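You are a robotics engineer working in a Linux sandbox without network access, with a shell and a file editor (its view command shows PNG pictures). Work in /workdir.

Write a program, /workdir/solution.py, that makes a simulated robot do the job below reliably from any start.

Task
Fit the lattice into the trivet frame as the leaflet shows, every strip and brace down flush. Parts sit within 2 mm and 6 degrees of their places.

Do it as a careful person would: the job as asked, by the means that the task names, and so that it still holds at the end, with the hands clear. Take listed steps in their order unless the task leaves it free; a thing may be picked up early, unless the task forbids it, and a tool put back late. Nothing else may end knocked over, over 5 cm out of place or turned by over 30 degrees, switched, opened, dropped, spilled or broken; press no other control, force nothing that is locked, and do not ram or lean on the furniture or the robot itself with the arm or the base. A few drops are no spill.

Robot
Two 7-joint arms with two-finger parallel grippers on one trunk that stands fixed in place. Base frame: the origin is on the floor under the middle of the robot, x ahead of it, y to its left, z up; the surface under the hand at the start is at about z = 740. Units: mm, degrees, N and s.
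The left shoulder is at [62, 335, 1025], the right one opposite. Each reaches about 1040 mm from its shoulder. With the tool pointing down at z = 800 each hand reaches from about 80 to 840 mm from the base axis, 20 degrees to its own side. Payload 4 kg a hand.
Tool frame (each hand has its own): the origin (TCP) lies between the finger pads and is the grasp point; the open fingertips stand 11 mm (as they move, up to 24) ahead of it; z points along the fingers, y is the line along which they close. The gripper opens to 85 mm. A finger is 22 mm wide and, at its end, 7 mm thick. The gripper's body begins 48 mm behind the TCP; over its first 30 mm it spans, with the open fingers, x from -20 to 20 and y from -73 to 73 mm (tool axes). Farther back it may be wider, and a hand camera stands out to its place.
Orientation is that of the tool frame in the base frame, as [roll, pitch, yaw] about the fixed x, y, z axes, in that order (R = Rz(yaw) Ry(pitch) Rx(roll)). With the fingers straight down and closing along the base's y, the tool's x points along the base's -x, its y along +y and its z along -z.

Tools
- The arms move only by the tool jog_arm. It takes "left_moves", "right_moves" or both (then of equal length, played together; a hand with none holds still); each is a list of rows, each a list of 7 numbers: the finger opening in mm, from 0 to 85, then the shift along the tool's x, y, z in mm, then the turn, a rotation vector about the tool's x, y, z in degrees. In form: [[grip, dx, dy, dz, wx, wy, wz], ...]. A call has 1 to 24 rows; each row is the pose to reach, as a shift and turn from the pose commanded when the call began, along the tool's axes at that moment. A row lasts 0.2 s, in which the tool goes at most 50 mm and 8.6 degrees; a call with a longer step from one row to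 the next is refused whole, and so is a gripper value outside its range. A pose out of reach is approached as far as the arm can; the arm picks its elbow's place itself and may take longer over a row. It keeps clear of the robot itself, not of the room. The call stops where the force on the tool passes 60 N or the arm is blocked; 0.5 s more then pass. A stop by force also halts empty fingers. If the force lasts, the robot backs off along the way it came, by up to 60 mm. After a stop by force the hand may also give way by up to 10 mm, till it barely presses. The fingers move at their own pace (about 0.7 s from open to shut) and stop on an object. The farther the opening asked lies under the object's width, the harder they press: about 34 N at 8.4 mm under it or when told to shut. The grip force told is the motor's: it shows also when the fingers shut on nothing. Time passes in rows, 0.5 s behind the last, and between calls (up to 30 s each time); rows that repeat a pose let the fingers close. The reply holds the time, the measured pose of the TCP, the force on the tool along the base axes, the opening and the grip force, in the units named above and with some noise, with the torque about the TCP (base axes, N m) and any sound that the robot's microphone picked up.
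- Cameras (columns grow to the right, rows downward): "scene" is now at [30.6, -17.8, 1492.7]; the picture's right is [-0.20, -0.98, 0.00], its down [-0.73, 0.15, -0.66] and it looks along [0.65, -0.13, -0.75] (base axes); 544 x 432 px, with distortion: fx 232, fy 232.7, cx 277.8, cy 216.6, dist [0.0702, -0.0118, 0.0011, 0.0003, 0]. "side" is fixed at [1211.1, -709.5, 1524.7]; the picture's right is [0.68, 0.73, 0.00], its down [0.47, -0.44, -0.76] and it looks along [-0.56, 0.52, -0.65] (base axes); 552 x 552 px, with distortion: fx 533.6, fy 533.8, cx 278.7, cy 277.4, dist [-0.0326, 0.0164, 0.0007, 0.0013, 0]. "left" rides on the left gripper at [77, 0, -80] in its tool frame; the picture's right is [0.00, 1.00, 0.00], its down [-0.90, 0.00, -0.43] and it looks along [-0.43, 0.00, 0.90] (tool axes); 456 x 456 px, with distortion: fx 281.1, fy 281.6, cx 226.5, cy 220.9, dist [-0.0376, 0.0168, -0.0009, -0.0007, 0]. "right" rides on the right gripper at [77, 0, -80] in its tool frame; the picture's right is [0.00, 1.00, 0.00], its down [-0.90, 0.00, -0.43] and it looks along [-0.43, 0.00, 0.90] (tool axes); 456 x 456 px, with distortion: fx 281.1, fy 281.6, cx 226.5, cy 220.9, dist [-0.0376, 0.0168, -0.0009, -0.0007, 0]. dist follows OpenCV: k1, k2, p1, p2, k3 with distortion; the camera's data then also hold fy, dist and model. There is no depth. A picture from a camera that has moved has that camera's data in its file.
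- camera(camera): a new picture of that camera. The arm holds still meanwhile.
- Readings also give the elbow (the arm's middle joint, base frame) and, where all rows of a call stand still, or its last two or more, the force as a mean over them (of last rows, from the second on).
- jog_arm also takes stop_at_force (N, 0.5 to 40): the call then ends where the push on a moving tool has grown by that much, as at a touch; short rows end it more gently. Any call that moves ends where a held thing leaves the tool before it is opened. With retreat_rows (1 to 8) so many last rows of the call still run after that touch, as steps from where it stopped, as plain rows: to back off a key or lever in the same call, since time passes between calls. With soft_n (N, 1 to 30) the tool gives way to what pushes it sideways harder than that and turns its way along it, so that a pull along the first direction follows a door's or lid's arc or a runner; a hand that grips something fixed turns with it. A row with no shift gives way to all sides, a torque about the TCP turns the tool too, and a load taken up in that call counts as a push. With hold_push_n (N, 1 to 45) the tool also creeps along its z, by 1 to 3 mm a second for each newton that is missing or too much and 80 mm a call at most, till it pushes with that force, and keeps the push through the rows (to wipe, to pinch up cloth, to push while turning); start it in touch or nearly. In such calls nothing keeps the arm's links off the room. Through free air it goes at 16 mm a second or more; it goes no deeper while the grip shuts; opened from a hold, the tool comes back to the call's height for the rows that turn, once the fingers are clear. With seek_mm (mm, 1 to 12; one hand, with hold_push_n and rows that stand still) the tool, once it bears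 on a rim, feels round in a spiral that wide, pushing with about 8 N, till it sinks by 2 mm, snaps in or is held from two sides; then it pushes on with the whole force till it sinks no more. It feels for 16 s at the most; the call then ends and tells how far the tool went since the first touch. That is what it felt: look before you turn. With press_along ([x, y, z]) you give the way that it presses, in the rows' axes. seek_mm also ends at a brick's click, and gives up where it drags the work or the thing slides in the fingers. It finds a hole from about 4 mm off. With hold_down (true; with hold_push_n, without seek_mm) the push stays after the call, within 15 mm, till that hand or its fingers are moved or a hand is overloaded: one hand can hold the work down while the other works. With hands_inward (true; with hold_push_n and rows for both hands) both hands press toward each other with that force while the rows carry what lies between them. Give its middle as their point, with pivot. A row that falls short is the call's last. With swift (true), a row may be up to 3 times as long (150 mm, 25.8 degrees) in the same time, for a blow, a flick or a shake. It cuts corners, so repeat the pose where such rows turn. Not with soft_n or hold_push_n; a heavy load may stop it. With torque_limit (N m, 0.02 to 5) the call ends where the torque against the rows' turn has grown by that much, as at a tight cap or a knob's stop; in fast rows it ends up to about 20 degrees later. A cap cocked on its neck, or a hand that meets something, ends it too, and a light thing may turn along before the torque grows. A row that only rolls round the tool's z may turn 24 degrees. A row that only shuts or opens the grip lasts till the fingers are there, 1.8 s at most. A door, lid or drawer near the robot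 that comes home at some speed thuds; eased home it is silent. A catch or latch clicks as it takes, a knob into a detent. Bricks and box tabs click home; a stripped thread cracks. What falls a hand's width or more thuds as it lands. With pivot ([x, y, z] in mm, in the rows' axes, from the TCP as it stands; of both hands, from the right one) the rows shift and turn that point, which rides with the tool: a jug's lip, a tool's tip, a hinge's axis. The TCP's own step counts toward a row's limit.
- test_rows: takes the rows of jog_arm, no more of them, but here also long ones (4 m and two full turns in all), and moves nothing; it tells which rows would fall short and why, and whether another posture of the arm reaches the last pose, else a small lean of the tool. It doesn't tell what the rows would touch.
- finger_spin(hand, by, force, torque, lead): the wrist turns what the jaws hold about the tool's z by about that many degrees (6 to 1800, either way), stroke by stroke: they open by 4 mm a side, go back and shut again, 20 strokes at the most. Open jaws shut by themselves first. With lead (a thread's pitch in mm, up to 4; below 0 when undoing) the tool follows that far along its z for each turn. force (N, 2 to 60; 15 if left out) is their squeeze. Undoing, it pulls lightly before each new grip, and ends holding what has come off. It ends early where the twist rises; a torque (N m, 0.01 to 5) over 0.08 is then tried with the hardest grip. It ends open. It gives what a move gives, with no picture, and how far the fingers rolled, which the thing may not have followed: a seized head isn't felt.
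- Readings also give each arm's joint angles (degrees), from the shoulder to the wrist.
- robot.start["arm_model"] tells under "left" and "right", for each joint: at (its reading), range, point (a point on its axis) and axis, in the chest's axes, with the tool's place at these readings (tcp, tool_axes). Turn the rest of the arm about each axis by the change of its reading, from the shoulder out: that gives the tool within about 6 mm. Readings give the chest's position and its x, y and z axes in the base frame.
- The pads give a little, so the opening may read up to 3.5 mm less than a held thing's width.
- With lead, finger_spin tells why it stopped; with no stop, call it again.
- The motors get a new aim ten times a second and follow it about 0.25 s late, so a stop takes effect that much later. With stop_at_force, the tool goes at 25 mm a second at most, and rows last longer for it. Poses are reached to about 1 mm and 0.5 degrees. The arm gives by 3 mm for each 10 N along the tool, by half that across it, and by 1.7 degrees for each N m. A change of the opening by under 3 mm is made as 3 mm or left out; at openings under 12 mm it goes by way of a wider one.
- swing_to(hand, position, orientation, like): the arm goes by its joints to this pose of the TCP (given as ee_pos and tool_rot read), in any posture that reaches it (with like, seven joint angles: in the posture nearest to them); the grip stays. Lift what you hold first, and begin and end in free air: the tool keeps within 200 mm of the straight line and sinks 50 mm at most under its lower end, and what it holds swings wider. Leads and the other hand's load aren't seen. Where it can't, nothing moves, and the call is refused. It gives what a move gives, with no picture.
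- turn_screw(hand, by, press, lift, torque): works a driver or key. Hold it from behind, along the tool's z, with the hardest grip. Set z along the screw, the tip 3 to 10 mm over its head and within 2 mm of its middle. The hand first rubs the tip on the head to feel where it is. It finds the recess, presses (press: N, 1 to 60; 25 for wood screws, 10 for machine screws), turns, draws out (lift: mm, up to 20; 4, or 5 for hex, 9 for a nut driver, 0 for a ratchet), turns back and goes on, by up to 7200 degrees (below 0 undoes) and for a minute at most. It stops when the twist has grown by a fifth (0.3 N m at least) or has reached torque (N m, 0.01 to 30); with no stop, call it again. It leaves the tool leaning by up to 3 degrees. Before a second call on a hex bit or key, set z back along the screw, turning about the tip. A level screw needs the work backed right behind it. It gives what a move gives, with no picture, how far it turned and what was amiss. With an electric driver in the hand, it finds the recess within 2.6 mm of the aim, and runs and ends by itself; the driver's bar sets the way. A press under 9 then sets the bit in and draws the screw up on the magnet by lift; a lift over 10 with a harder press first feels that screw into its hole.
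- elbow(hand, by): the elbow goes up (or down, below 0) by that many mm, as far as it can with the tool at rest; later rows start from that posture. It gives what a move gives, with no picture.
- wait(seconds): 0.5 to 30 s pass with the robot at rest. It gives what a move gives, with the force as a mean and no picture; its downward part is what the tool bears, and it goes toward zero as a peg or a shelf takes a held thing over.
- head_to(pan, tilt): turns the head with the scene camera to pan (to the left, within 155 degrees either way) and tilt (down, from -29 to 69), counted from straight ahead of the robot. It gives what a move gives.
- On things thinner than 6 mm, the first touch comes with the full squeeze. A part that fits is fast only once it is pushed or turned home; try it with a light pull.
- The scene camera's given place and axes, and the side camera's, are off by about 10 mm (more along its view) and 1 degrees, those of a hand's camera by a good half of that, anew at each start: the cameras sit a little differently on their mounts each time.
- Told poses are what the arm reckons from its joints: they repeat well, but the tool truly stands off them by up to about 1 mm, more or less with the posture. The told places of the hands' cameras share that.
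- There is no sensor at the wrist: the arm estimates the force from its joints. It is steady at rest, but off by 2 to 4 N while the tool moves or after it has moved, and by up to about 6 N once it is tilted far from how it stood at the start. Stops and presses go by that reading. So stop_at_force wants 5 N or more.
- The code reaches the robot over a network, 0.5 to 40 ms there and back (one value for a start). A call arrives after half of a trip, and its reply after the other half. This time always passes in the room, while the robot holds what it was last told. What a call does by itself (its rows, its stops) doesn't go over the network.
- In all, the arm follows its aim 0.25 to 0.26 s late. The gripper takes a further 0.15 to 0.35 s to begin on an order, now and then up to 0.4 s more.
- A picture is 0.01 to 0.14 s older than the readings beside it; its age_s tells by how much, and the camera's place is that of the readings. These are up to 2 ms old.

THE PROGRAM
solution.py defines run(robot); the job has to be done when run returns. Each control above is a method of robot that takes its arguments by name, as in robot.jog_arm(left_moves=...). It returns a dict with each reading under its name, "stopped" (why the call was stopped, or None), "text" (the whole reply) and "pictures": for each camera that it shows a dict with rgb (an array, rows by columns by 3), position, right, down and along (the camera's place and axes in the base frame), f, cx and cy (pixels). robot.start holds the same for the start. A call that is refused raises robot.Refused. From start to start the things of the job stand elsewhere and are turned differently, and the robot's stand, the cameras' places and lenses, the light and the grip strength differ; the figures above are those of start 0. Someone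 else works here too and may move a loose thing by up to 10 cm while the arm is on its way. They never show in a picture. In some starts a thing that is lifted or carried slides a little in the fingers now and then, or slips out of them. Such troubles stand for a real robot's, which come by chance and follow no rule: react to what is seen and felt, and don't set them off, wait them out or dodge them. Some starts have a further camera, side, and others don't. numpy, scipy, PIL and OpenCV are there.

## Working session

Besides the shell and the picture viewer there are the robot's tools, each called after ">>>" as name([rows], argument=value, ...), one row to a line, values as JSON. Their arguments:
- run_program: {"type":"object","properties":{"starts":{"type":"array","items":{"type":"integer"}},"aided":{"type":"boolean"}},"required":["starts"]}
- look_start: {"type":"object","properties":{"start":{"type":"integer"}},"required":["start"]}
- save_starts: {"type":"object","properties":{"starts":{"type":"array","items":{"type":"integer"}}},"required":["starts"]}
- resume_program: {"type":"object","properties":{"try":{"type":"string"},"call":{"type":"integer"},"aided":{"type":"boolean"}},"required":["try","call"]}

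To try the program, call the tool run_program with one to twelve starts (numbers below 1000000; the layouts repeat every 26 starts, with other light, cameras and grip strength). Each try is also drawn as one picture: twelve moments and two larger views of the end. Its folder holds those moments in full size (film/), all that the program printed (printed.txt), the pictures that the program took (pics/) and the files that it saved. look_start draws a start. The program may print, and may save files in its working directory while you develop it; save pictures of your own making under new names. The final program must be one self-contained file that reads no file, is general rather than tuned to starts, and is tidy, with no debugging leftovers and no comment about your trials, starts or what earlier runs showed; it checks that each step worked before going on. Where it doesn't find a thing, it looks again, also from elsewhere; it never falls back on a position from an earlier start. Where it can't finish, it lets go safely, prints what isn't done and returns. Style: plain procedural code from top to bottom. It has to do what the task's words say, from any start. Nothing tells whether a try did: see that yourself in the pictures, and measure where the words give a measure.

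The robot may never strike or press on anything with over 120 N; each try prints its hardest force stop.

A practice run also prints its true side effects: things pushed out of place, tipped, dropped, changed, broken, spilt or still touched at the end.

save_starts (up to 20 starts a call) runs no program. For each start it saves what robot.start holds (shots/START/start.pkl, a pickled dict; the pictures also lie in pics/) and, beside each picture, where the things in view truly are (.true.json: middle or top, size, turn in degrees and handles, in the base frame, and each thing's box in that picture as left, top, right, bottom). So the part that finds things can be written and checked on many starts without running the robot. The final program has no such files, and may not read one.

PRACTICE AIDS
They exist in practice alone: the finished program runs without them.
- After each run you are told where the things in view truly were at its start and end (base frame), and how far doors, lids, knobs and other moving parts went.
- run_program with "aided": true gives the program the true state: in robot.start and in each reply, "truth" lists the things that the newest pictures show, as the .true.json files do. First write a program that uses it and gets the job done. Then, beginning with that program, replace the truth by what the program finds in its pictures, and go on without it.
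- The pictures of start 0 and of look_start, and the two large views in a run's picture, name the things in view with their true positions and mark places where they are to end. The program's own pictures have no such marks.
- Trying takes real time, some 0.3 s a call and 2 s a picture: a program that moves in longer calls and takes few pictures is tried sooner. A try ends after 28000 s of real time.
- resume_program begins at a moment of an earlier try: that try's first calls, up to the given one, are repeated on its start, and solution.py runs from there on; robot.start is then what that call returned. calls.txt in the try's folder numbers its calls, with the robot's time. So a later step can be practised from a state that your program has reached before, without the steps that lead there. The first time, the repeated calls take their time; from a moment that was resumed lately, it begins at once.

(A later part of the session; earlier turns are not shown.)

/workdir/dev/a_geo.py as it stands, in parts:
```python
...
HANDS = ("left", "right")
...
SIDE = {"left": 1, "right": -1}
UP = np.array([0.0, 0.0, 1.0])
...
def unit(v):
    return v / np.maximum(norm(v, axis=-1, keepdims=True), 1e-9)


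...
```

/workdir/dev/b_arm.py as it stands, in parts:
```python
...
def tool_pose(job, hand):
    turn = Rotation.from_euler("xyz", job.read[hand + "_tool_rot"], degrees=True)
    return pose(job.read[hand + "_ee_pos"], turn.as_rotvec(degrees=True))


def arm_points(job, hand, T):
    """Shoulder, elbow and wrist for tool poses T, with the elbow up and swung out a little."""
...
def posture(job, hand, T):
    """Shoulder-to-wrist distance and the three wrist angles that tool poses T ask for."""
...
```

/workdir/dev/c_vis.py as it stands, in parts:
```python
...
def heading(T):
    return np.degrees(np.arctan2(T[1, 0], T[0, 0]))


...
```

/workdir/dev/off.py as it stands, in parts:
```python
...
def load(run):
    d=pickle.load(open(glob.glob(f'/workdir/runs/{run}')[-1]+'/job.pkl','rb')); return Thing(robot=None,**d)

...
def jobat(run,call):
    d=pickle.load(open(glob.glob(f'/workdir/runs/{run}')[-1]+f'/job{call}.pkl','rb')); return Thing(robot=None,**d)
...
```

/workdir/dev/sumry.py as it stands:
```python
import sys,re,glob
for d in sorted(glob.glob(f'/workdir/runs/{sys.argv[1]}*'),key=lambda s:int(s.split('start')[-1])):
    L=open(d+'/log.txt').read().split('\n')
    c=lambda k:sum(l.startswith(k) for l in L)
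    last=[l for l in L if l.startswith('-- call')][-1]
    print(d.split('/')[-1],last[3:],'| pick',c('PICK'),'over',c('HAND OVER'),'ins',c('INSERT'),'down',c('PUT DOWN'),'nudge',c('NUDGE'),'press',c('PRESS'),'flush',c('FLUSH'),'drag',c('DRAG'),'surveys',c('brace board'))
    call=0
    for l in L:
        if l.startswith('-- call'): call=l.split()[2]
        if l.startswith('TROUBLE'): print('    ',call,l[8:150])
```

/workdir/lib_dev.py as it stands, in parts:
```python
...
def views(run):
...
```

>>> run_program(starts=[6,7,9,11,14,17,18,25])

```text
start 6: the program ran to its end; ended at 1801 s after 1322 calls; force stops 0; side effects: none; picture: runs/021_start6/film.png
truly, at the start (base frame, mm): trivet frame middle [730.0, 37.0, 754.0], turned -174.0 degrees; bearer strip middle [755.0, -245.0, 760.0], turned 90.0 degrees; cross strip middle [623.0, -245.0, 760.0], turned 90.0 degrees; bearer strip middle [711.0, -245.0, 760.0], turned 90.0 degrees; cross strip middle [579.0, -245.0, 760.0], turned 90.0 degrees; bearer strip middle [667.0, -245.0, 760.0], turned 90.0 degrees; cross strip middle [535.0, -245.0, 760.0], turned 90.0 degrees; cherry brace middle [781.0, 257.0, 742.0], turned 96.0 degrees; cherry brace middle [785.0, 350.0, 749.0], turned -91.0 degrees; cherry brace middle [604.0, 288.0, 760.0], turned 174.0 degrees; cherry brace middle [557.0, 385.0, 760.0], turned 2.0 degrees; cherry brace middle [680.0, 405.0, 742.0], turned 166.0 degrees; cherry brace middle [760.0, 376.0, 760.0], turned -77.0 degrees; cherry brace middle [687.0, 308.0, 760.0], turned -16.0 degrees; cherry brace middle [538.0, 359.0, 749.0], turned -155.0 degrees; trivet leaflet middle [400.0, 30.0, 873.0], turned 90.0 degrees
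truly, at the end (base frame, mm): trivet frame middle [729.0, 37.0, 754.0], turned -175.0 degrees; bearer strip middle [733.0, -9.0, 759.0], turned -175.0 degrees; cross strip middle [684.0, 32.0, 759.0], turned 95.0 degrees; bearer strip middle [729.0, 36.0, 759.0], turned -175.0 degrees; cross strip middle [775.0, 41.0, 759.0], turned 95.0 degrees; bearer strip middle [725.0, 83.0, 759.0], turned -175.0 degrees; cross strip middle [729.0, 37.0, 759.0], turned 95.0 degrees; cherry brace middle [796.0, 65.0, 759.0], turned 140.0 degrees; cherry brace middle [758.0, -31.0, 759.0], turned -130.0 degrees; cherry brace middle [659.0, 53.0, 759.0], turned 50.0 degrees; cherry brace middle [700.0, 103.0, 759.0], turned 50.0 degrees; cherry brace middle [746.0, 108.0, 759.0], turned -40.0 degrees; cherry brace middle [713.0, -34.0, 759.0], turned -41.0 degrees; cherry brace middle [663.0, 8.0, 759.0], turned -40.0 degrees; cherry brace middle [800.0, 20.0, 759.0], turned -130.0 degrees; blue cloth middle [377.0, 458.0, 759.0], its own corners [[423.0, 411.0, 741.0], [466.0, 482.0, 759.0], [284.0, 501.0, 741.0], [287.0, 357.0, 741.0]], 27% lying open
Trouble: a part slipped out of the right hand.
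Trouble: a part slipped out of the right hand.
Done: all strips and braces sit flush in the frame.

start 7: the program ran to its end; ended at 1217 s after 895 calls; force stops 1, the hardest at 60 N; side effects: none; picture: runs/021_start7/film.png
truly, at the start (base frame, mm): trivet frame middle [666.0, 89.0, 754.0], turned -173.0 degrees; bearer strip middle [755.0, -195.0, 760.0], turned 90.0 degrees; cross strip middle [491.0, -234.0, 743.0], turned 84.0 degrees; bearer strip middle [711.0, -195.0, 760.0], turned 90.0 degrees; cross strip middle [579.0, -195.0, 760.0], turned 90.0 degrees; bearer strip middle [634.0, -232.0, 760.0], turned -81.0 degrees; cross strip middle [535.0, -195.0, 760.0], turned 90.0 degrees; cherry brace middle [735.0, 292.0, 760.0], turned 90.0 degrees; cherry brace middle [729.0, 432.0, 760.0], turned 156.0 degrees; cherry brace middle [635.0, 292.0, 760.0], turned 90.0 degrees; cherry brace middle [585.0, 271.0, 760.0], turned 91.0 degrees; cherry brace middle [756.0, 343.0, 760.0], turned -3.0 degrees; cherry brace middle [625.0, 455.0, 749.0], turned 161.0 degrees; cherry brace middle [635.0, 388.0, 760.0], turned 90.0 degrees; cherry brace middle [533.0, 326.0, 742.0], turned -90.0 degrees; trivet leaflet middle [390.0, 84.0, 873.0], turned 92.0 degrees
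truly, at the end (base frame, mm): trivet frame middle [664.0, 96.0, 754.0], turned -172.0 degrees; bearer strip middle [657.0, 141.0, 759.0], turned -172.0 degrees; cross strip middle [710.0, 103.0, 759.0], turned 98.0 degrees; bearer strip middle [664.0, 96.0, 759.0], turned -172.0 degrees; cross strip middle [619.0, 89.0, 759.0], turned 98.0 degrees; bearer strip middle [671.0, 51.0, 759.0], turned 8.0 degrees; cross strip middle [664.0, 96.0, 759.0], turned 99.0 degrees; cherry brace middle [600.0, 63.0, 759.0], turned 143.0 degrees; cherry brace middle [697.0, 31.0, 759.0], turned 54.0 degrees; cherry brace middle [593.0, 108.0, 759.0], turned 53.0 degrees; cherry brace middle [631.0, 161.0, 759.0], turned 54.0 degrees; cherry brace middle [736.0, 83.0, 759.0], turned 54.0 degrees; cherry brace middle [729.0, 129.0, 759.0], turned 144.0 degrees; cherry brace middle [652.0, 24.0, 759.0], turned 143.0 degrees; cherry brace middle [676.0, 167.0, 759.0], turned 143.0 degrees; blue cloth middle [377.0, 508.0, 759.0], its own corners [[423.0, 461.0, 741.0], [466.0, 532.0, 759.0], [284.0, 551.0, 741.0], [287.0, 407.0, 741.0]], 27% lying open
Trouble: the fingers missed a cross.
Trouble: the fingers missed a brace.
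Done: all strips and braces sit flush in the frame.

start 9: the program ran to its end; ended at 1258 s after 883 calls; force stops 0; side effects: none; picture: runs/021_start9/film.png
truly, at the start (base frame, mm): trivet frame middle [702.0, 64.0, 754.0], turned 85.0 degrees; bearer strip middle [755.0, -195.0, 760.0], turned 90.0 degrees; cross strip middle [623.0, -195.0, 760.0], turned 90.0 degrees; bearer strip middle [711.0, -195.0, 760.0], turned 90.0 degrees; cross strip middle [579.0, -195.0, 760.0], turned 90.0 degrees; bearer strip middle [667.0, -195.0, 760.0], turned 90.0 degrees; cross strip middle [535.0, -195.0, 760.0], turned 90.0 degrees; cherry brace middle [737.0, 434.0, 760.0], turned 36.0 degrees; cherry brace middle [656.0, 315.0, 760.0], turned -112.0 degrees; cherry brace middle [780.0, 373.0, 749.0], turned 161.0 degrees; cherry brace middle [614.0, 225.0, 750.0], turned -100.0 degrees; cherry brace middle [660.0, 454.0, 749.0], turned -11.0 degrees; cherry brace middle [685.0, 388.0, 760.0], turned 90.0 degrees; cherry brace middle [635.0, 388.0, 760.0], turned 90.0 degrees; cherry brace middle [587.0, 359.0, 760.0], turned 17.0 degrees; trivet leaflet middle [396.0, 151.0, 873.0], turned 88.0 degrees
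truly, at the end (base frame, mm): trivet frame middle [728.0, 67.0, 754.0], turned 92.0 degrees; bearer strip middle [774.0, 68.0, 759.0], turned 92.0 degrees; cross strip middle [726.0, 113.0, 759.0], turned -178.0 degrees; bearer strip middle [682.0, 65.0, 759.0], turned 92.0 degrees; cross strip middle [730.0, 21.0, 759.0], turned -178.0 degrees; bearer strip middle [728.0, 67.0, 759.0], turned 92.0 degrees; cross strip middle [728.0, 67.0, 759.0], turned -178.0 degrees; cherry brace middle [660.0, 41.0, 759.0], turned -43.0 degrees; cherry brace middle [748.0, 137.0, 759.0], turned -42.0 degrees; cherry brace middle [702.0, 135.0, 759.0], turned -133.0 degrees; cherry brace middle [658.0, 87.0, 759.0], turned -133.0 degrees; cherry brace middle [796.0, 92.0, 759.0], turned -43.0 degrees; cherry brace middle [798.0, 46.0, 759.0], turned 47.0 degrees; cherry brace middle [708.0, -3.0, 759.0], turned 137.0 degrees; cherry brace middle [754.0, -2.0, 759.0], turned 47.0 degrees; blue cloth middle [377.0, 508.0, 759.0], its own corners [[423.0, 461.0, 741.0], [466.0, 532.0, 759.0], [284.0, 551.0, 741.0], [287.0, 407.0, 741.0]], 27% lying open
Trouble: a part slipped out of the left hand.
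Trouble: the left hand did not arrive: stopped in row 17 (left hand): the arm was blocked (upper arm on something outside); the commanded pose is now the measured one.
Done: all strips and braces sit flush in the frame.

start 11: the program ran to its end; ended at 1206 s after 847 calls; force stops 0; side effects: none; picture: runs/021_start11/film.png
truly, at the start (base frame, mm): trivet frame middle [793.0, -19.0, 754.0], turned -155.0 degrees; bearer strip middle [755.0, -295.0, 760.0], turned 90.0 degrees; cross strip middle [623.0, -295.0, 760.0], turned 90.0 degrees; bearer strip middle [711.0, -295.0, 760.0], turned 90.0 degrees; cross strip middle [601.0, -340.0, 760.0], turned -88.0 degrees; bearer strip middle [667.0, -295.0, 760.0], turned 90.0 degrees; cross strip middle [535.0, -295.0, 760.0], turned 90.0 degrees; cherry brace middle [772.0, 245.0, 749.0], turned -81.0 degrees; cherry brace middle [679.0, 241.0, 760.0], turned 147.0 degrees; cherry brace middle [710.0, 312.0, 760.0], turned -100.0 degrees; cherry brace middle [571.0, 153.0, 760.0], turned 8.0 degrees; cherry brace middle [735.0, 288.0, 760.0], turned 90.0 degrees; cherry brace middle [767.0, 358.0, 742.0], turned -1.0 degrees; cherry brace middle [645.0, 339.0, 760.0], turned 12.0 degrees; cherry brace middle [625.0, 136.0, 759.0], turned 97.0 degrees; trivet leaflet middle [399.0, -11.0, 873.0], turned 90.0 degrees
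truly, at the end (base frame, mm): trivet frame middle [794.0, -25.0, 754.0], turned -156.0 degrees; bearer strip middle [794.0, -25.0, 759.0], turned -156.0 degrees; cross strip middle [794.0, -25.0, 759.0], turned 114.0 degrees; bearer strip middle [812.0, -67.0, 759.0], turned -156.0 degrees; cross strip middle [836.0, -6.0, 759.0], turned 114.0 degrees; bearer strip middle [775.0, 17.0, 759.0], turned -156.0 degrees; cross strip middle [751.0, -44.0, 759.0], turned 114.0 degrees; cherry brace middle [848.0, 24.0, 759.0], turned -22.0 degrees; cherry brace middle [843.0, -79.0, 759.0], turned -111.0 degrees; cherry brace middle [786.0, 47.0, 759.0], turned -21.0 degrees; cherry brace middle [744.0, 29.0, 759.0], turned 69.0 degrees; cherry brace middle [740.0, -74.0, 759.0], turned 159.0 degrees; cherry brace middle [866.0, -18.0, 759.0], turned -111.0 degrees; cherry brace middle [721.0, -32.0, 759.0], turned 69.0 degrees; cherry brace middle [800.0, -98.0, 759.0], turned -21.0 degrees; blue cloth middle [377.0, 408.0, 759.0], its own corners [[423.0, 361.0, 741.0], [466.0, 432.0, 759.0], [284.0, 451.0, 741.0], [287.0, 307.0, 741.0]], 27% lying open
Trouble: a cross is no longer where it was.
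Trouble: a part slipped out of the left hand.
Done: all strips and braces sit flush in the frame.

start 14: the program ran to its end; ended at 1873 s after 1307 calls; force stops 0; side effects: none; picture: runs/021_start14/film.png
truly, at the start (base frame, mm): trivet frame middle [564.0, 7.0, 754.0], turned -2.0 degrees; bearer strip middle [495.0, 295.0, 760.0], turned -90.0 degrees; cross strip middle [735.0, 353.0, 760.0], turned -92.0 degrees; bearer strip middle [539.0, 295.0, 760.0], turned -90.0 degrees; cross strip middle [671.0, 295.0, 760.0], turned -90.0 degrees; bearer strip middle [597.0, 234.0, 760.0], turned -82.0 degrees; cross strip middle [715.0, 295.0, 760.0], turned -90.0 degrees; cherry brace middle [547.0, -220.0, 760.0], turned -100.0 degrees; cherry brace middle [579.0, -334.0, 760.0], turned 3.0 degrees; cherry brace middle [466.0, -318.0, 755.0], turned 11.0 degrees; cherry brace middle [708.0, -182.0, 742.0], turned -92.0 degrees; cherry brace middle [514.0, -268.0, 760.0], turned 92.0 degrees; cherry brace middle [602.0, -249.0, 760.0], turned 161.0 degrees; cherry brace middle [464.0, -205.0, 742.0], turned -119.0 degrees; cherry brace middle [665.0, -288.0, 760.0], turned -90.0 degrees; strip board middle [605.0, 295.0, 748.0], turned -90.0 degrees
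truly, at the end (base frame, mm): trivet frame middle [564.0, 7.0, 754.0], turned -2.0 degrees; bearer strip middle [562.0, -39.0, 759.0], turned 178.0 degrees; cross strip middle [518.0, 9.0, 759.0], turned -92.0 degrees; bearer strip middle [564.0, 7.0, 759.0], turned 178.0 degrees; cross strip middle [564.0, 7.0, 759.0], turned -92.0 degrees; bearer strip middle [565.0, 53.0, 759.0], turned 178.0 degrees; cross strip middle [610.0, 5.0, 759.0], turned -92.0 degrees; cherry brace middle [494.0, -13.0, 759.0], turned 133.0 degrees; cherry brace middle [632.0, -18.0, 759.0], turned 43.0 degrees; cherry brace middle [543.0, 77.0, 759.0], turned -137.0 degrees; cherry brace middle [634.0, 27.0, 759.0], turned 132.0 degrees; cherry brace middle [538.0, -61.0, 759.0], turned -47.0 degrees; cherry brace middle [496.0, 33.0, 759.0], turned -137.0 degrees; cherry brace middle [589.0, 75.0, 759.0], turned 133.0 degrees; cherry brace middle [584.0, -63.0, 759.0], turned 43.0 degrees; strip board middle [605.0, 295.0, 748.0], turned -90.0 degrees
Trouble: a part slipped out of the right hand.
Trouble: a part slipped out of the right hand.
Trouble: a part slipped out of the right hand.
Trouble: the fingers missed a brace.
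Trouble: the fingers missed a brace.
Trouble: the fingers missed a brace.
Trouble: the fingers missed a brace.
Trouble: the fingers missed a brace.
Trouble: a part slipped out of the left hand.
Trouble: the fingers missed a brace.
Trouble: the fingers missed a brace.
Trouble: the fingers missed a brace.
Trouble: the fingers missed a brace.
Trouble: the fingers missed a brace.
Trouble: the fingers missed a brace.
Done: all strips and braces sit flush in the frame.

start 17: the program ran to its end; ended at 1683 s after 1134 calls; force stops 0; side effects: none; picture: runs/021_start17/film.png
truly, at the start (base frame, mm): trivet frame middle [765.0, -78.0, 754.0], turned -114.0 degrees; bearer strip middle [755.0, -345.0, 760.0], turned 90.0 degrees; cross strip middle [491.0, -295.0, 743.0], turned -96.0 degrees; bearer strip middle [711.0, -345.0, 760.0], turned 90.0 degrees; cross strip middle [579.0, -345.0, 760.0], turned 90.0 degrees; bearer strip middle [667.0, -345.0, 760.0], turned 90.0 degrees; cross strip middle [547.0, -222.0, 759.0], turned -89.0 degrees; cherry brace middle [724.0, 264.0, 760.0], turned 76.0 degrees; cherry brace middle [664.0, 188.0, 760.0], turned 110.0 degrees; cherry brace middle [655.0, 275.0, 760.0], turned 36.0 degrees; cherry brace middle [538.0, 223.0, 742.0], turned 85.0 degrees; cherry brace middle [756.0, 307.0, 749.0], turned 58.0 degrees; cherry brace middle [607.0, 183.0, 760.0], turned 97.0 degrees; cherry brace middle [768.0, 145.0, 749.0], turned 90.0 degrees; cherry brace middle [535.0, 283.0, 742.0], turned -64.0 degrees; trivet leaflet middle [394.0, -58.0, 873.0], turned 88.0 degrees
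truly, at the end (base frame, mm): trivet frame middle [765.0, -74.0, 754.0], turned -114.0 degrees; bearer strip middle [765.0, -74.0, 759.0], turned -114.0 degrees; cross strip middle [747.0, -117.0, 759.0], turned -23.0 degrees; bearer strip middle [723.0, -56.0, 759.0], turned -114.0 degrees; cross strip middle [765.0, -74.0, 759.0], turned 157.0 degrees; bearer strip middle [808.0, -93.0, 759.0], turned -114.0 degrees; cross strip middle [783.0, -32.0, 759.0], turned -24.0 degrees; cherry brace middle [819.0, -123.0, 759.0], turned -159.0 degrees; cherry brace middle [693.0, -68.0, 759.0], turned 111.0 degrees; cherry brace middle [717.0, -129.0, 759.0], turned 111.0 degrees; cherry brace middle [814.0, -20.0, 759.0], turned 111.0 degrees; cherry brace middle [711.0, -26.0, 759.0], turned 21.0 degrees; cherry brace middle [759.0, -147.0, 759.0], turned -159.0 degrees; cherry brace middle [838.0, -81.0, 759.0], turned 112.0 degrees; cherry brace middle [772.0, -2.0, 759.0], turned 22.0 degrees; blue cloth middle [377.0, 358.0, 759.0], its own corners [[423.0, 311.0, 741.0], [466.0, 382.0, 759.0], [284.0, 401.0, 741.0], [287.0, 257.0, 741.0]], 27% lying open
Trouble: the fingers missed a cross.
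Trouble: the brace has slid too far in the fingers.
Trouble: the left hand missed the brace.
Trouble: the left hand missed the brace.
Done: all strips and braces sit flush in the frame.

start 18: the program ran to its end; ended at 1406 s after 969 calls; force stops 0; side effects: none; picture: runs/021_start18/film.png
truly, at the start (base frame, mm): trivet frame middle [790.0, 6.0, 754.0], turned 82.0 degrees; bearer strip middle [755.0, -245.0, 760.0], turned 90.0 degrees; cross strip middle [623.0, -245.0, 760.0], turned 90.0 degrees; bearer strip middle [711.0, -245.0, 760.0], turned 90.0 degrees; cross strip middle [493.0, -322.0, 743.0], turned -95.0 degrees; bearer strip middle [667.0, -245.0, 760.0], turned 90.0 degrees; cross strip middle [535.0, -245.0, 760.0], turned 90.0 degrees; cherry brace middle [788.0, 267.0, 742.0], turned -53.0 degrees; cherry brace middle [685.0, 242.0, 760.0], turned 90.0 degrees; cherry brace middle [635.0, 242.0, 760.0], turned 90.0 degrees; cherry brace middle [751.0, 173.0, 749.0], turned -77.0 degrees; cherry brace middle [634.0, 412.0, 742.0], turned 32.0 degrees; cherry brace middle [779.0, 375.0, 742.0], turned 108.0 degrees; cherry brace middle [636.0, 292.0, 760.0], turned -175.0 degrees; cherry brace middle [588.0, 376.0, 760.0], turned 83.0 degrees; brace board middle [660.0, 290.0, 748.0], turned 90.0 degrees
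truly, at the end (base frame, mm): trivet frame middle [786.0, 7.0, 754.0], turned 82.0 degrees; bearer strip middle [786.0, 7.0, 759.0], turned -98.0 degrees; cross strip middle [786.0, 7.0, 759.0], turned 172.0 degrees; bearer strip middle [741.0, 14.0, 759.0], turned -98.0 degrees; cross strip middle [792.0, 53.0, 759.0], turned 172.0 degrees; bearer strip middle [831.0, 1.0, 759.0], turned -98.0 degrees; cross strip middle [779.0, -38.0, 759.0], turned 172.0 degrees; cherry brace middle [819.0, 72.0, 759.0], turned -53.0 degrees; cherry brace middle [714.0, -5.0, 759.0], turned 127.0 degrees; cherry brace middle [851.0, -25.0, 759.0], turned 37.0 degrees; cherry brace middle [721.0, 40.0, 759.0], turned 36.0 degrees; cherry brace middle [773.0, 79.0, 759.0], turned 37.0 degrees; cherry brace middle [858.0, 21.0, 759.0], turned 127.0 degrees; cherry brace middle [753.0, -58.0, 759.0], turned 127.0 degrees; cherry brace middle [799.0, -64.0, 759.0], turned 37.0 degrees; blue cloth middle [377.0, 458.0, 759.0], its own corners [[423.0, 411.0, 741.0], [466.0, 482.0, 759.0], [284.0, 501.0, 741.0], [287.0, 357.0, 741.0]], 27% lying open
Trouble: a part slipped out of the right hand.
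Done: all strips and braces sit flush in the frame.

start 25: the program ran to its end; ended at 1624 s after 1134 calls; force stops 0; side effects: none; picture: runs/021_start25/film.png
truly, at the start (base frame, mm): trivet frame middle [709.0, -91.0, 754.0], turned 96.0 degrees; bearer strip middle [805.0, -345.0, 760.0], turned 90.0 degrees; cross strip middle [673.0, -345.0, 760.0], turned 90.0 degrees; bearer strip middle [761.0, -345.0, 760.0], turned 90.0 degrees; cross strip middle [629.0, -345.0, 760.0], turned 90.0 degrees; bearer strip middle [717.0, -345.0, 760.0], turned 90.0 degrees; cross strip middle [546.0, -399.0, 758.0], turned -128.0 degrees; cherry brace middle [785.0, 142.0, 760.0], turned 90.0 degrees; cherry brace middle [828.0, 150.0, 749.0], turned 86.0 degrees; cherry brace middle [761.0, 233.0, 760.0], turned -104.0 degrees; cherry brace middle [590.0, 211.0, 742.0], turned -101.0 degrees; cherry brace middle [741.0, 176.0, 760.0], turned 173.0 degrees; cherry brace middle [741.0, 318.0, 749.0], turned 132.0 degrees; cherry brace middle [809.0, 255.0, 760.0], turned 98.0 degrees; cherry brace middle [711.0, 69.0, 742.0], turned -160.0 degrees; trivet leaflet middle [444.0, -66.0, 873.0], turned 91.0 degrees
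truly, at the end (base frame, mm): trivet frame middle [711.0, -90.0, 754.0], turned 96.0 degrees; bearer strip middle [757.0, -85.0, 759.0], turned -84.0 degrees; cross strip middle [711.0, -89.0, 759.0], turned -174.0 degrees; bearer strip middle [711.0, -89.0, 759.0], turned 96.0 degrees; cross strip middle [716.0, -135.0, 759.0], turned -174.0 degrees; bearer strip middle [665.0, -94.0, 759.0], turned 96.0 degrees; cross strip middle [706.0, -44.0, 759.0], turned -174.0 degrees; cherry brace middle [782.0, -105.0, 759.0], turned 50.0 degrees; cherry brace middle [777.0, -60.0, 759.0], turned 141.0 degrees; cherry brace middle [741.0, -155.0, 759.0], turned 51.0 degrees; cherry brace middle [640.0, -73.0, 759.0], turned 51.0 degrees; cherry brace middle [695.0, -161.0, 759.0], turned 140.0 degrees; cherry brace middle [645.0, -120.0, 759.0], turned 141.0 degrees; cherry brace middle [727.0, -18.0, 759.0], turned 141.0 degrees; cherry brace middle [681.0, -23.0, 759.0], turned -130.0 degrees; blue cloth middle [427.0, 358.0, 759.0], its own corners [[473.0, 311.0, 741.0], [516.0, 382.0, 759.0], [334.0, 401.0, 741.0], [337.0, 257.0, 741.0]], 27% lying open
Trouble: a part slipped out of the right hand.
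Trouble: the fingers missed a bearer.
Trouble: the fingers missed a brace.
Trouble: the fingers missed a brace.
Trouble: the fingers missed a brace.
Trouble: the fingers missed a brace.
Trouble: the fingers missed a brace.
Trouble: the fingers missed a brace.
Trouble: a part slipped out of the right hand.
Done: all strips and braces sit flush in the frame.
```

```bash
cd /workdir; python3 dev/sumry.py 021; grep -n -B14 -A8 "upper arm" runs/021_start9/log.txt | cut -c1-220; grep -n "DRAG" -A4 runs/021_start9/log.txt | cut -c1-200
```

```text
021_start6 call 1321 t 1797.5 cpu 134 MB 266 | pick 22 over 4 ins 14 down 6 nudge 14 press 0 flush 1 drag 2 surveys 1
     1084 a part slipped out of the right hand 
     1116 a part slipped out of the right hand 
021_start7 call 894 t 1213.7 cpu 96 MB 268 | pick 18 over 2 ins 14 down 2 nudge 2 press 0 flush 1 drag 2 surveys 1
     342 the fingers missed a cross 
     720 the fingers missed a brace 
021_start9 call 882 t 1254.2 cpu 101 MB 266 | pick 16 over 4 ins 14 down 1 nudge 3 press 0 flush 1 drag 3 surveys 1
     646 a part slipped out of the left hand 
     811 the left hand did not arrive: stopped in row 17 (left hand): the arm was blocked (upper arm on something outside); the commanded pose is now t
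021_start11 call 846 t 1201.3 cpu 114 MB 267 | pick 17 over 3 ins 14 down 1 nudge 0 press 0 flush 1 drag 2 surveys 1
     380 a cross is no longer where it was 
     610 a part slipped out of the left hand 
021_start14 call 1306 t 1866.5 cpu 189 MB 295 | pick 29 over 5 ins 16 down 0 nudge 8 press 0 flush 1 drag 0 surveys 2
     417 a part slipped out of the right hand 
     529 a part slipped out of the right hand 
     618 a part slipped out of the right hand 
     718 the fingers missed a brace 
     781 the fingers missed a brace 
     803 the fingers missed a brace 
     825 the fingers missed a brace 
     871 the fingers missed a brace 
     924 a part slipped out of the left hand 
     939 the fingers missed a brace 
     984 the fingers missed a brace 
     1029 the fingers missed a brace 
     1074 the fingers missed a brace 
     1115 the fingers missed a brace 
     1156 the fingers missed a brace 
021_start17 call 1133 t 1678.8 cpu 126 MB 267 | pick 17 over 16 ins 15 down 2 nudge 8 press 0 flush 1 drag 2 surveys 1
     335 the fingers missed a cross 
     654 the brace has slid too far in the fingers 
     943 the left hand missed the brace 
     966 the left hand missed the brace 
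021_start18 call 968 t 1401.3 cpu 116 MB 293 | pick 16 over 8 ins 15 down 1 nudge 3 press 0 flush 1 drag 2 surveys 2
     564 a part slipped out of the right hand 
021_start25 call 1133 t 1619.4 cpu 158 MB 332 | pick 23 over 6 ins 15 down 0 nudge 5 press 0 flush 1 drag 2 surveys 1
     284 a part slipped out of the right hand 
     299 the fingers missed a bearer 
     780 the fingers missed a brace 
     801 the fingers missed a brace 
     822 the fingers missed a brace 
     863 the fingers missed a brace 
     905 the fingers missed a brace 
     950 the fingers missed a brace 
     1001 a part slipped out of the right hand 
253-PICK brace [792.84 408.   742.03] left 51.9 18.0 [   2.96   23.36    0.     -7.56 -123.66  123.66] 12.0
254-  last look 166 0.85 116 [ 0.08  0.02  0.28  0.    0.11 -0.01]
255-  closed 17.9 18.0 F=[-1.5, -0.1, 1.6] w=17.9 ff=33.1
256--- call 779 t 1064.7 cpu 89 MB 266
257-PUT DOWN [ 465.   -148.61  742.03]
258--- call 791 t 1086.7 cpu 90 MB 266
259-  cand 0.91 [ 465. -150.] 84 14 brace 0.89 531 [ 466.22 -150.2   741.92] True
260-inspect brace [ 466.13 -150.23  742.03] 89.8 [ 0.  1. -0.] 0.9 171
261--- call 803 t 1105.7 cpu 92 MB 266
262-PICK brace [ 466.13 -150.23  742.03] left 29.8 18.0 [ -21.88   24.14    0.    -14.71  119.84 -119.84] 12.0
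263-  last look 172 0.94 110 [ 0.06 -0.    0.02 -0.02 -0.23 -0.09]
264-  closed 17.9 18.0 F=[-1.2, 0.6, 2.6] w=17.9 ff=33.1
265--- call 811 t 1123.5 cpu 94 MB 266
266-HAND OVER left [ 635.58 -172.02  876.13] [-0.   -0.99 -0.15] [ 13.     0.   -26.32   0.     0.   180.  ] 12.6
267:TROUBLE the left hand did not arrive: stopped in row 17 (left hand): the arm was blocked (upper arm on something outside); the commanded pose is now the measured one 
268--- call 812 t 1128.7 cpu 95 MB 266
269-  frame 173 0.92 [ 0.28 -0.28 -0.01 -0.03  0.05  0.03]
270--- call 815 t 1138.3 cpu 95 MB 266
271-HAND OVER left [578.45 167.72 889.9 ] [-0.11 -0.55 -0.83] [ 13.     0.   -26.32   0.     0.   180.  ] 12.6
272-  held [174] 0.84 76 [-0.54 -1.5   0.39  0.01  0.07 -3.44]
273-  held [175] 0.74 46 [ 0.6  -0.87 -0.17 -0.01  0.    0.04]
274-  closed 5.3 5.0 F=[-3.0, -4.4, 0.9] w=5.3 ff=30.4
275--- call 824 t 1153.7 cpu 96 MB 266
45:DRAG [702.58  64.75 739.53] [622.62  64.26 739.53] left 0.23916826119997825 [96.    0.   40.38]
46-  closed 14.0 14 F=[-1.2, -1.5, 1.5] w=14.0 ff=33.1
47-  dragged F=[2.8, 0.2, 1.2] w=16.3 ff=32.2 [ 3.33 -3.7   1.41  0.31  0.4  -1.49]
48-  frame 56 1.0 [  5.64 -24.17  -0.32   0.02   0.01   7.48]
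49--- call 127 t 212.9 cpu 48 MB 266
--
51:DRAG [647.08  67.59 739.53] [627.22  47.6  739.53] left 0.25123853686983205 [96.    0.   40.38]
52-  closed 14.0 14 F=[-0.4, 0.1, 1.4] w=14.0 ff=32.9
53-  dragged F=[1.5, 4.3, 0.9] w=14.0 ff=32.3 [ 2.13 -4.19  0.81  0.3   0.1  -1.11]
54-  frame 59 1.0 [ 4.21 -7.06 -0.38  0.02  0.    1.45]
55--- call 138 t 228.0 cpu 49 MB 266
--
288:DRAG [634.36  51.73 739.53] [734.37  72.4  739.53] left 2.0831580222205575 [69.   96.   40.38]
289-  closed 14.0 14 F=[-2.0, 0.4, 0.4] w=14.0 ff=32.9
290-  dragged F=[-7.8, -0.5, 2.3] w=14.0 ff=32.9 [ 2.46  4.55  0.31 -0.5  -0.2   1.14]
291-  frame 191 0.91 [-4.67  6.03 -0.37 -0.03 -0.01 -1.37]
292--- call 882 t 1254.2 cpu 101 MB 266
```

```bash
cd /workdir; export OMP_NUM_THREADS=1; cat > dev/t18.py <<'E'
exec(open('/workdir/dev/off.py').read())
for c in (811,812,815):
    job=jobat('021_start9',c); r=job.read; T=tool_pose(job,'left')
    print(c,r['left_ee_pos'],T[:3,2],'elbow',r['left_elbow'],'model',arm_points(job,'left',T)[1],r['left_joint angles'],posture(job,'left',T))
print(job.leaflet[:3,3],heading(job.leaflet)); print(r['text'][:100])
# how far is the real elbow from the modelled one over all checkpoints/views
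import collections
rows=[]
for run in sorted(glob.glob('runs/021*')):
    run=run[5:]; f=open(f'runs/{run}/views.pkl','rb')
    while True:
        try: p=pickle.load(f)
        except EOFError: break
        job.read=p['state']
        for h in HANDS:
            T=tool_pose(job,h); s,e,w=arm_points(job,h,T); al=unit(w-s); left=unit(np.cross(UP,al)); up=np.cross(al,left)
            d=np.array(job.read[h+'_elbow'])-s
            rows.append((int(run.split('start')[1]),np.degrees(np.arctan2(SIDE[h]*d@left,d@up)),job.read[h+'_elbow'][2],T[2,2]))
rows=np.array(rows)
for s in np.unique(rows[:,0]):
    R=rows[rows[:,0]==s]; print(s,np.percentile(R[:,1],[0,1,10,50,90,99,100]),'elbow z min',R[:,2].min())
E
python3 dev/t18.py
```

```text
811 [465.6, -172.4, 824.5] [ 0.01  0.24 -0.97] elbow [326.0, 34.0, 1161.0] model [ 311.83   25.26 1169.17] [48.9, 71.5, -29.6, 29.2, 34.8, 95.0, 27.6] (np.float64(710.7554741728434), np.float64(27.114066662080432), np.float64(93.86672713470747), np.float64(29.46929120446729))
812 [617.9, -167.8, 900.6] [ 0.01 -0.92 -0.38] elbow [469.8, 384.2, 1103.1] model [ 426.67  267.9  1221.9 ] [-6.2, 80.1, -68.8, 71.7, 0.6, 27.2, 15.2] (np.float64(593.9135373840671), np.float64(-69.98858793498458), np.float64(46.07906029112766), np.float64(57.547364058600174))
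815 [519.7, 540.3, 960.4] [-0. -0. -1.] elbow [222.9, 509.9, 1368.0] model [ 227.42  494.17 1374.42] [-46.2, 35.8, -37.3, 80.2, 21.9, 71.4, 7.1] (np.float64(562.3612282912333), np.float64(18.965652892437344), np.float64(70.69751677716633), np.float64(9.085556391658175))
[490.9  143.6  739.99] -2.1083084626766104
clock: 1138.3
left_ee_pos: [519.7, 540.3, 960.4]
left_tool_rot: [179.9, 0.1, 0.0]
left_contact_force
6.0 [-10.34  -7.37   2.78  18.29  46.41  57.76  57.77] elbow z min 1104.9
7.0 [-36.19 -35.18 -15.67  13.67  43.23  73.69  73.96] elbow z min 999.8
9.0 [-17.08 -14.54  -1.56  19.05  48.77  73.4   73.42] elbow z min 1103.0
11.0 [-32.35 -31.81  -9.95  14.28  43.73  53.08  53.28] elbow z min 1093.9
14.0 [-40.35 -11.8    4.41  18.2   51.17  59.38  64.45] elbow z min 1138.8
17.0 [-32.49 -19.37  -9.44  19.78  42.94  58.14  66.24] elbow z min 1039.9
18.0 [-20.89 -11.61  -0.9   15.38  35.97  58.16  73.78] elbow z min 1013.8
25.0 [ -5.21  -2.08  11.89  32.32  58.61  69.53 109.28] elbow z min 912.9
```

```bash
cd /workdir; awk '/^-- call 718/{p=1} p' runs/021_start14/log.txt | grep -v "^--\|  cand\|  frame\|last look" | head -70 | cut -c1-170
```

```text
PICK brace [ 463.78 -205.29  742.05] right 29.8 18.0 [ 21.88  24.14   0.    89.51 -10.99 -10.99] 12.0
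  closed 0.0 18.0 F=[5.3, -4.0, 22.6] w=0.0 ff=32.8
TROUBLE the fingers missed a brace 
inspect brace [ 462.69 -204.35  742.05] 64.4 [-0.  1.  0.] 0.94 189
PICK brace [732.55 -98.8  742.05] right 32.3 18.0 [-21.88  24.14   0.    89.51  10.99  10.99] 12.0
  closed 18.0 18.0 F=[0.7, 1.7, 2.0] w=18.0 ff=43.0
HAND OVER right [598.65 139.64 941.46] [ 0.25  0.3  -0.92] [ 13.     0.   -26.32   0.     0.     0.  ] 12.7
  held [191] 0.96 102 [-0.54  0.07  0.73 -0.   -0.27  0.93]
  held [192] 0.97 49 [-0.11  0.04 -0.12 -0.03  0.07 -1.24]
  closed 5.2 5.0 F=[0.1, -1.8, -0.6] w=5.2 ff=40.7
INSERT brace left [ 23. -69.]
  work 0.9 599 [-0.03 -0.37 -0.27 -0.01  0.01 -0.15]
  held [193, 194] 0.86 123 [ 0.45 -0.1   0.77  0.13 -0.27 -0.01]
  work 0.89 466 [-0.18  0.    0.14 -0.01  0.01  0.  ]
  held [195, 196] 0.82 120 [ 0.06 -0.01  0.1   0.04 -0.16 -0.1 ]
  trace 21:0.1 20:0.1 19:-0.1 18:-0.1 17:-0.3 16:-0.4 15:0.8 14:-0.3 13:-0.3 11:-0.3 10:-0.1
  seated [197, 198] 10.0 9.9 0.92 [0.45 0.18]
PICK brace [ 462.69 -204.35  742.05] right 29.8 18.0 [ 21.88  24.14   0.    89.51 -10.99 -10.99] 12.0
  closed 0.0 18.0 F=[6.4, -1.9, 20.6] w=0.0 ff=31.0
TROUBLE the fingers missed a brace 
inspect brace [ 461.65 -204.35  742.05] 66.3 [-0.  1.  0.] 0.92 205
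PICK brace [ 461.65 -204.35  742.05] right 32.3 18.0 [ 21.88  24.14   0.    89.51 -10.99 -10.99] 12.0
  closed 0.0 18.0 F=[7.5, -1.0, 19.3] w=0.0 ff=31.2
TROUBLE the fingers missed a brace 
inspect brace [ 461.5  -204.21  742.05] 66.1 [-0.  1.  0.] 0.93 212
PICK brace [ 461.5  -204.21  742.05] right 35.8 18.0 [ 21.88  24.14   0.    89.51 -10.99 -10.99] 12.0
  closed 0.0 18.0 F=[7.1, -2.8, 20.2] w=0.0 ff=32.8
TROUBLE the fingers missed a brace 
inspect brace [ 460.76 -204.38  742.05] 67.2 [-0.  1. -0.] 0.96 219
NUDGE brace [ 460.76 -204.38  742.05] right [15. 15.  0.] [ 460.76 -204.38  768.68    0.     -0.    120.  ]
  bearing -0.1890542742667094 F=[-0.8, -0.8, 6.8] w=0.0 ff=33.0
  drawn 0.11094572573324513 F=[-1.9, -2.1, 8.5] w=0.0 ff=33.3 [-0.37 -1.39 -3.11 -0.   -0.2  -0.1 ]
inspect brace [ 470.13 -194.35  742.05] 69.7 [ 0.  1. -0.] 0.97 225
PICK brace [ 470.13 -194.35  742.05] right 35.8 18.0 [ 21.88  24.14   0.    89.51 -10.99 -10.99] 12.0
  closed 0.0 18.0 F=[4.0, -0.4, 21.2] w=0.0 ff=32.6
TROUBLE the fingers missed a brace 
inspect brace [ 468.14 -194.18  742.05] 73.5 [-0.  1. -0.] 0.92 232
NUDGE brace [ 468.14 -194.18  742.05] right [-15.  15.   0.] [ 468.14 -194.18  768.68    0.     -0.    120.  ]
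  bearing 0.01587275226700058 F=[-1.0, -0.2, 7.4] w=0.0 ff=32.9
  drawn 0.11587275226690963 F=[3.6, 0.0, 5.9] w=0.0 ff=32.9 [-1.45  1.42 -3.12 -0.3  -0.1   0.1 ]
inspect brace [ 454.92 -180.43  742.23] 73.7 [-0.01  1.    0.05] 0.98 238
PICK brace [ 454.92 -180.43  742.23] left 32.3 18.0 [ -21.88   24.14    0.    -14.71  119.84 -119.84] 12.0
  closed 18.0 18.0 F=[0.5, 0.8, 1.3] w=18.0 ff=42.8
HAND OVER left [ 575.95 -134.64 1003.41] [-0.02 -0.58 -0.81] [ 13.     0.   -26.32   0.     0.   180.  ] 12.6
TROUBLE a part slipped out of the left hand 
inspect brace [ 670.51 -119.21  742.05] 162.6 [0. 1. 0.] 0.94 245
PICK brace [ 707.81 -182.1   742.05] right 32.3 18.0 [-21.88  24.14   0.    89.51  10.99  10.99] 12.0
  closed 0.0 18.0 F=[-2.4, 0.2, 8.3] w=0.0 ff=32.9
TROUBLE the fingers missed a brace 
inspect brace [ 705.41 -181.75  742.05] 87.8 [ 0.  1. -0.] 0.96 252
NUDGE brace [ 705.41 -181.75  742.05] right [-15. -15.   0.] [ 705.41 -181.75  768.68    0.     -0.     45.  ]
  bearing 0.11725348923880574 F=[0.3, 0.9, 7.0] w=0.0 ff=32.8
  drawn 0.11725348923880574 F=[3.9, 3.5, 5.4] w=0.0 ff=33.3 [ 1.68  0.3  -3.12 -0.2   0.3   0.1 ]
inspect brace [ 692.95 -194.76  742.05] 87.7 [ 0.  1. -0.] 0.87 258
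PICK brace [ 692.95 -194.76  742.05] right 36.8 18.0 [  23.96   23.36    0.     -7.56 -123.66  123.66] 12.0
  closed 0.0 18.0 F=[-1.2, 1.1, 9.5] w=0.0 ff=33.0
TROUBLE the fingers missed a brace 
inspect brace [ 690.93 -195.1   742.05] 87.7 [0. 1. 0.] 0.9 265
NUDGE brace [ 690.93 -195.1   742.05] right [-30.   0.   0.] [ 690.93 -195.1   768.68    0.     -0.    -45.  ]
  bearing 0.01835777238306946 F=[-1.0, 0.9, 6.4] w=0.0 ff=32.9
  drawn 0.21835777238300125 F=[5.4, 1.7, 3.9] w=0.0 ff=32.9 [ 1.91 -2.43 -3.22  0.1   0.4  -0.1 ]
inspect brace [ 666.12 -194.95  742.05] 87.6 [-0.  1. -0.] 0.84 271
PICK brace [ 666.12 -194.95  742.05] right 36.8 18.0 [ -23.96   23.36    0.     -7.56  123.66 -123.66] 12.0
  closed 0.0 18.0 F=[-0.1, 0.3, 15.8] w=0.0 ff=32.8
TROUBLE the fingers missed a brace 
inspect brace [ 677.63 -193.88  742.05] 93.6 [-0.  1. -0.] 0.9 278
NUDGE brace [ 677.63 -193.88  742.05] right [-15. -15.   0.] [ 677.63 -193.88  768.68    0.     -0.    -30.  ]
  bearing -0.1831298146228164 F=[-0.4, 0.7, 4.8] w=0.0 ff=32.9
  drawn 0.11687018537713811 F=[4.0, 2.9, 3.5] w=0.0 ff=32.5 [ 0.9  -3.38 -3.12  0.4   0.2  -0.2 ]
inspect brace [ 665.18 -206.5   742.05] 93.5 [-0.  1. -0.] 0.96 284
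```

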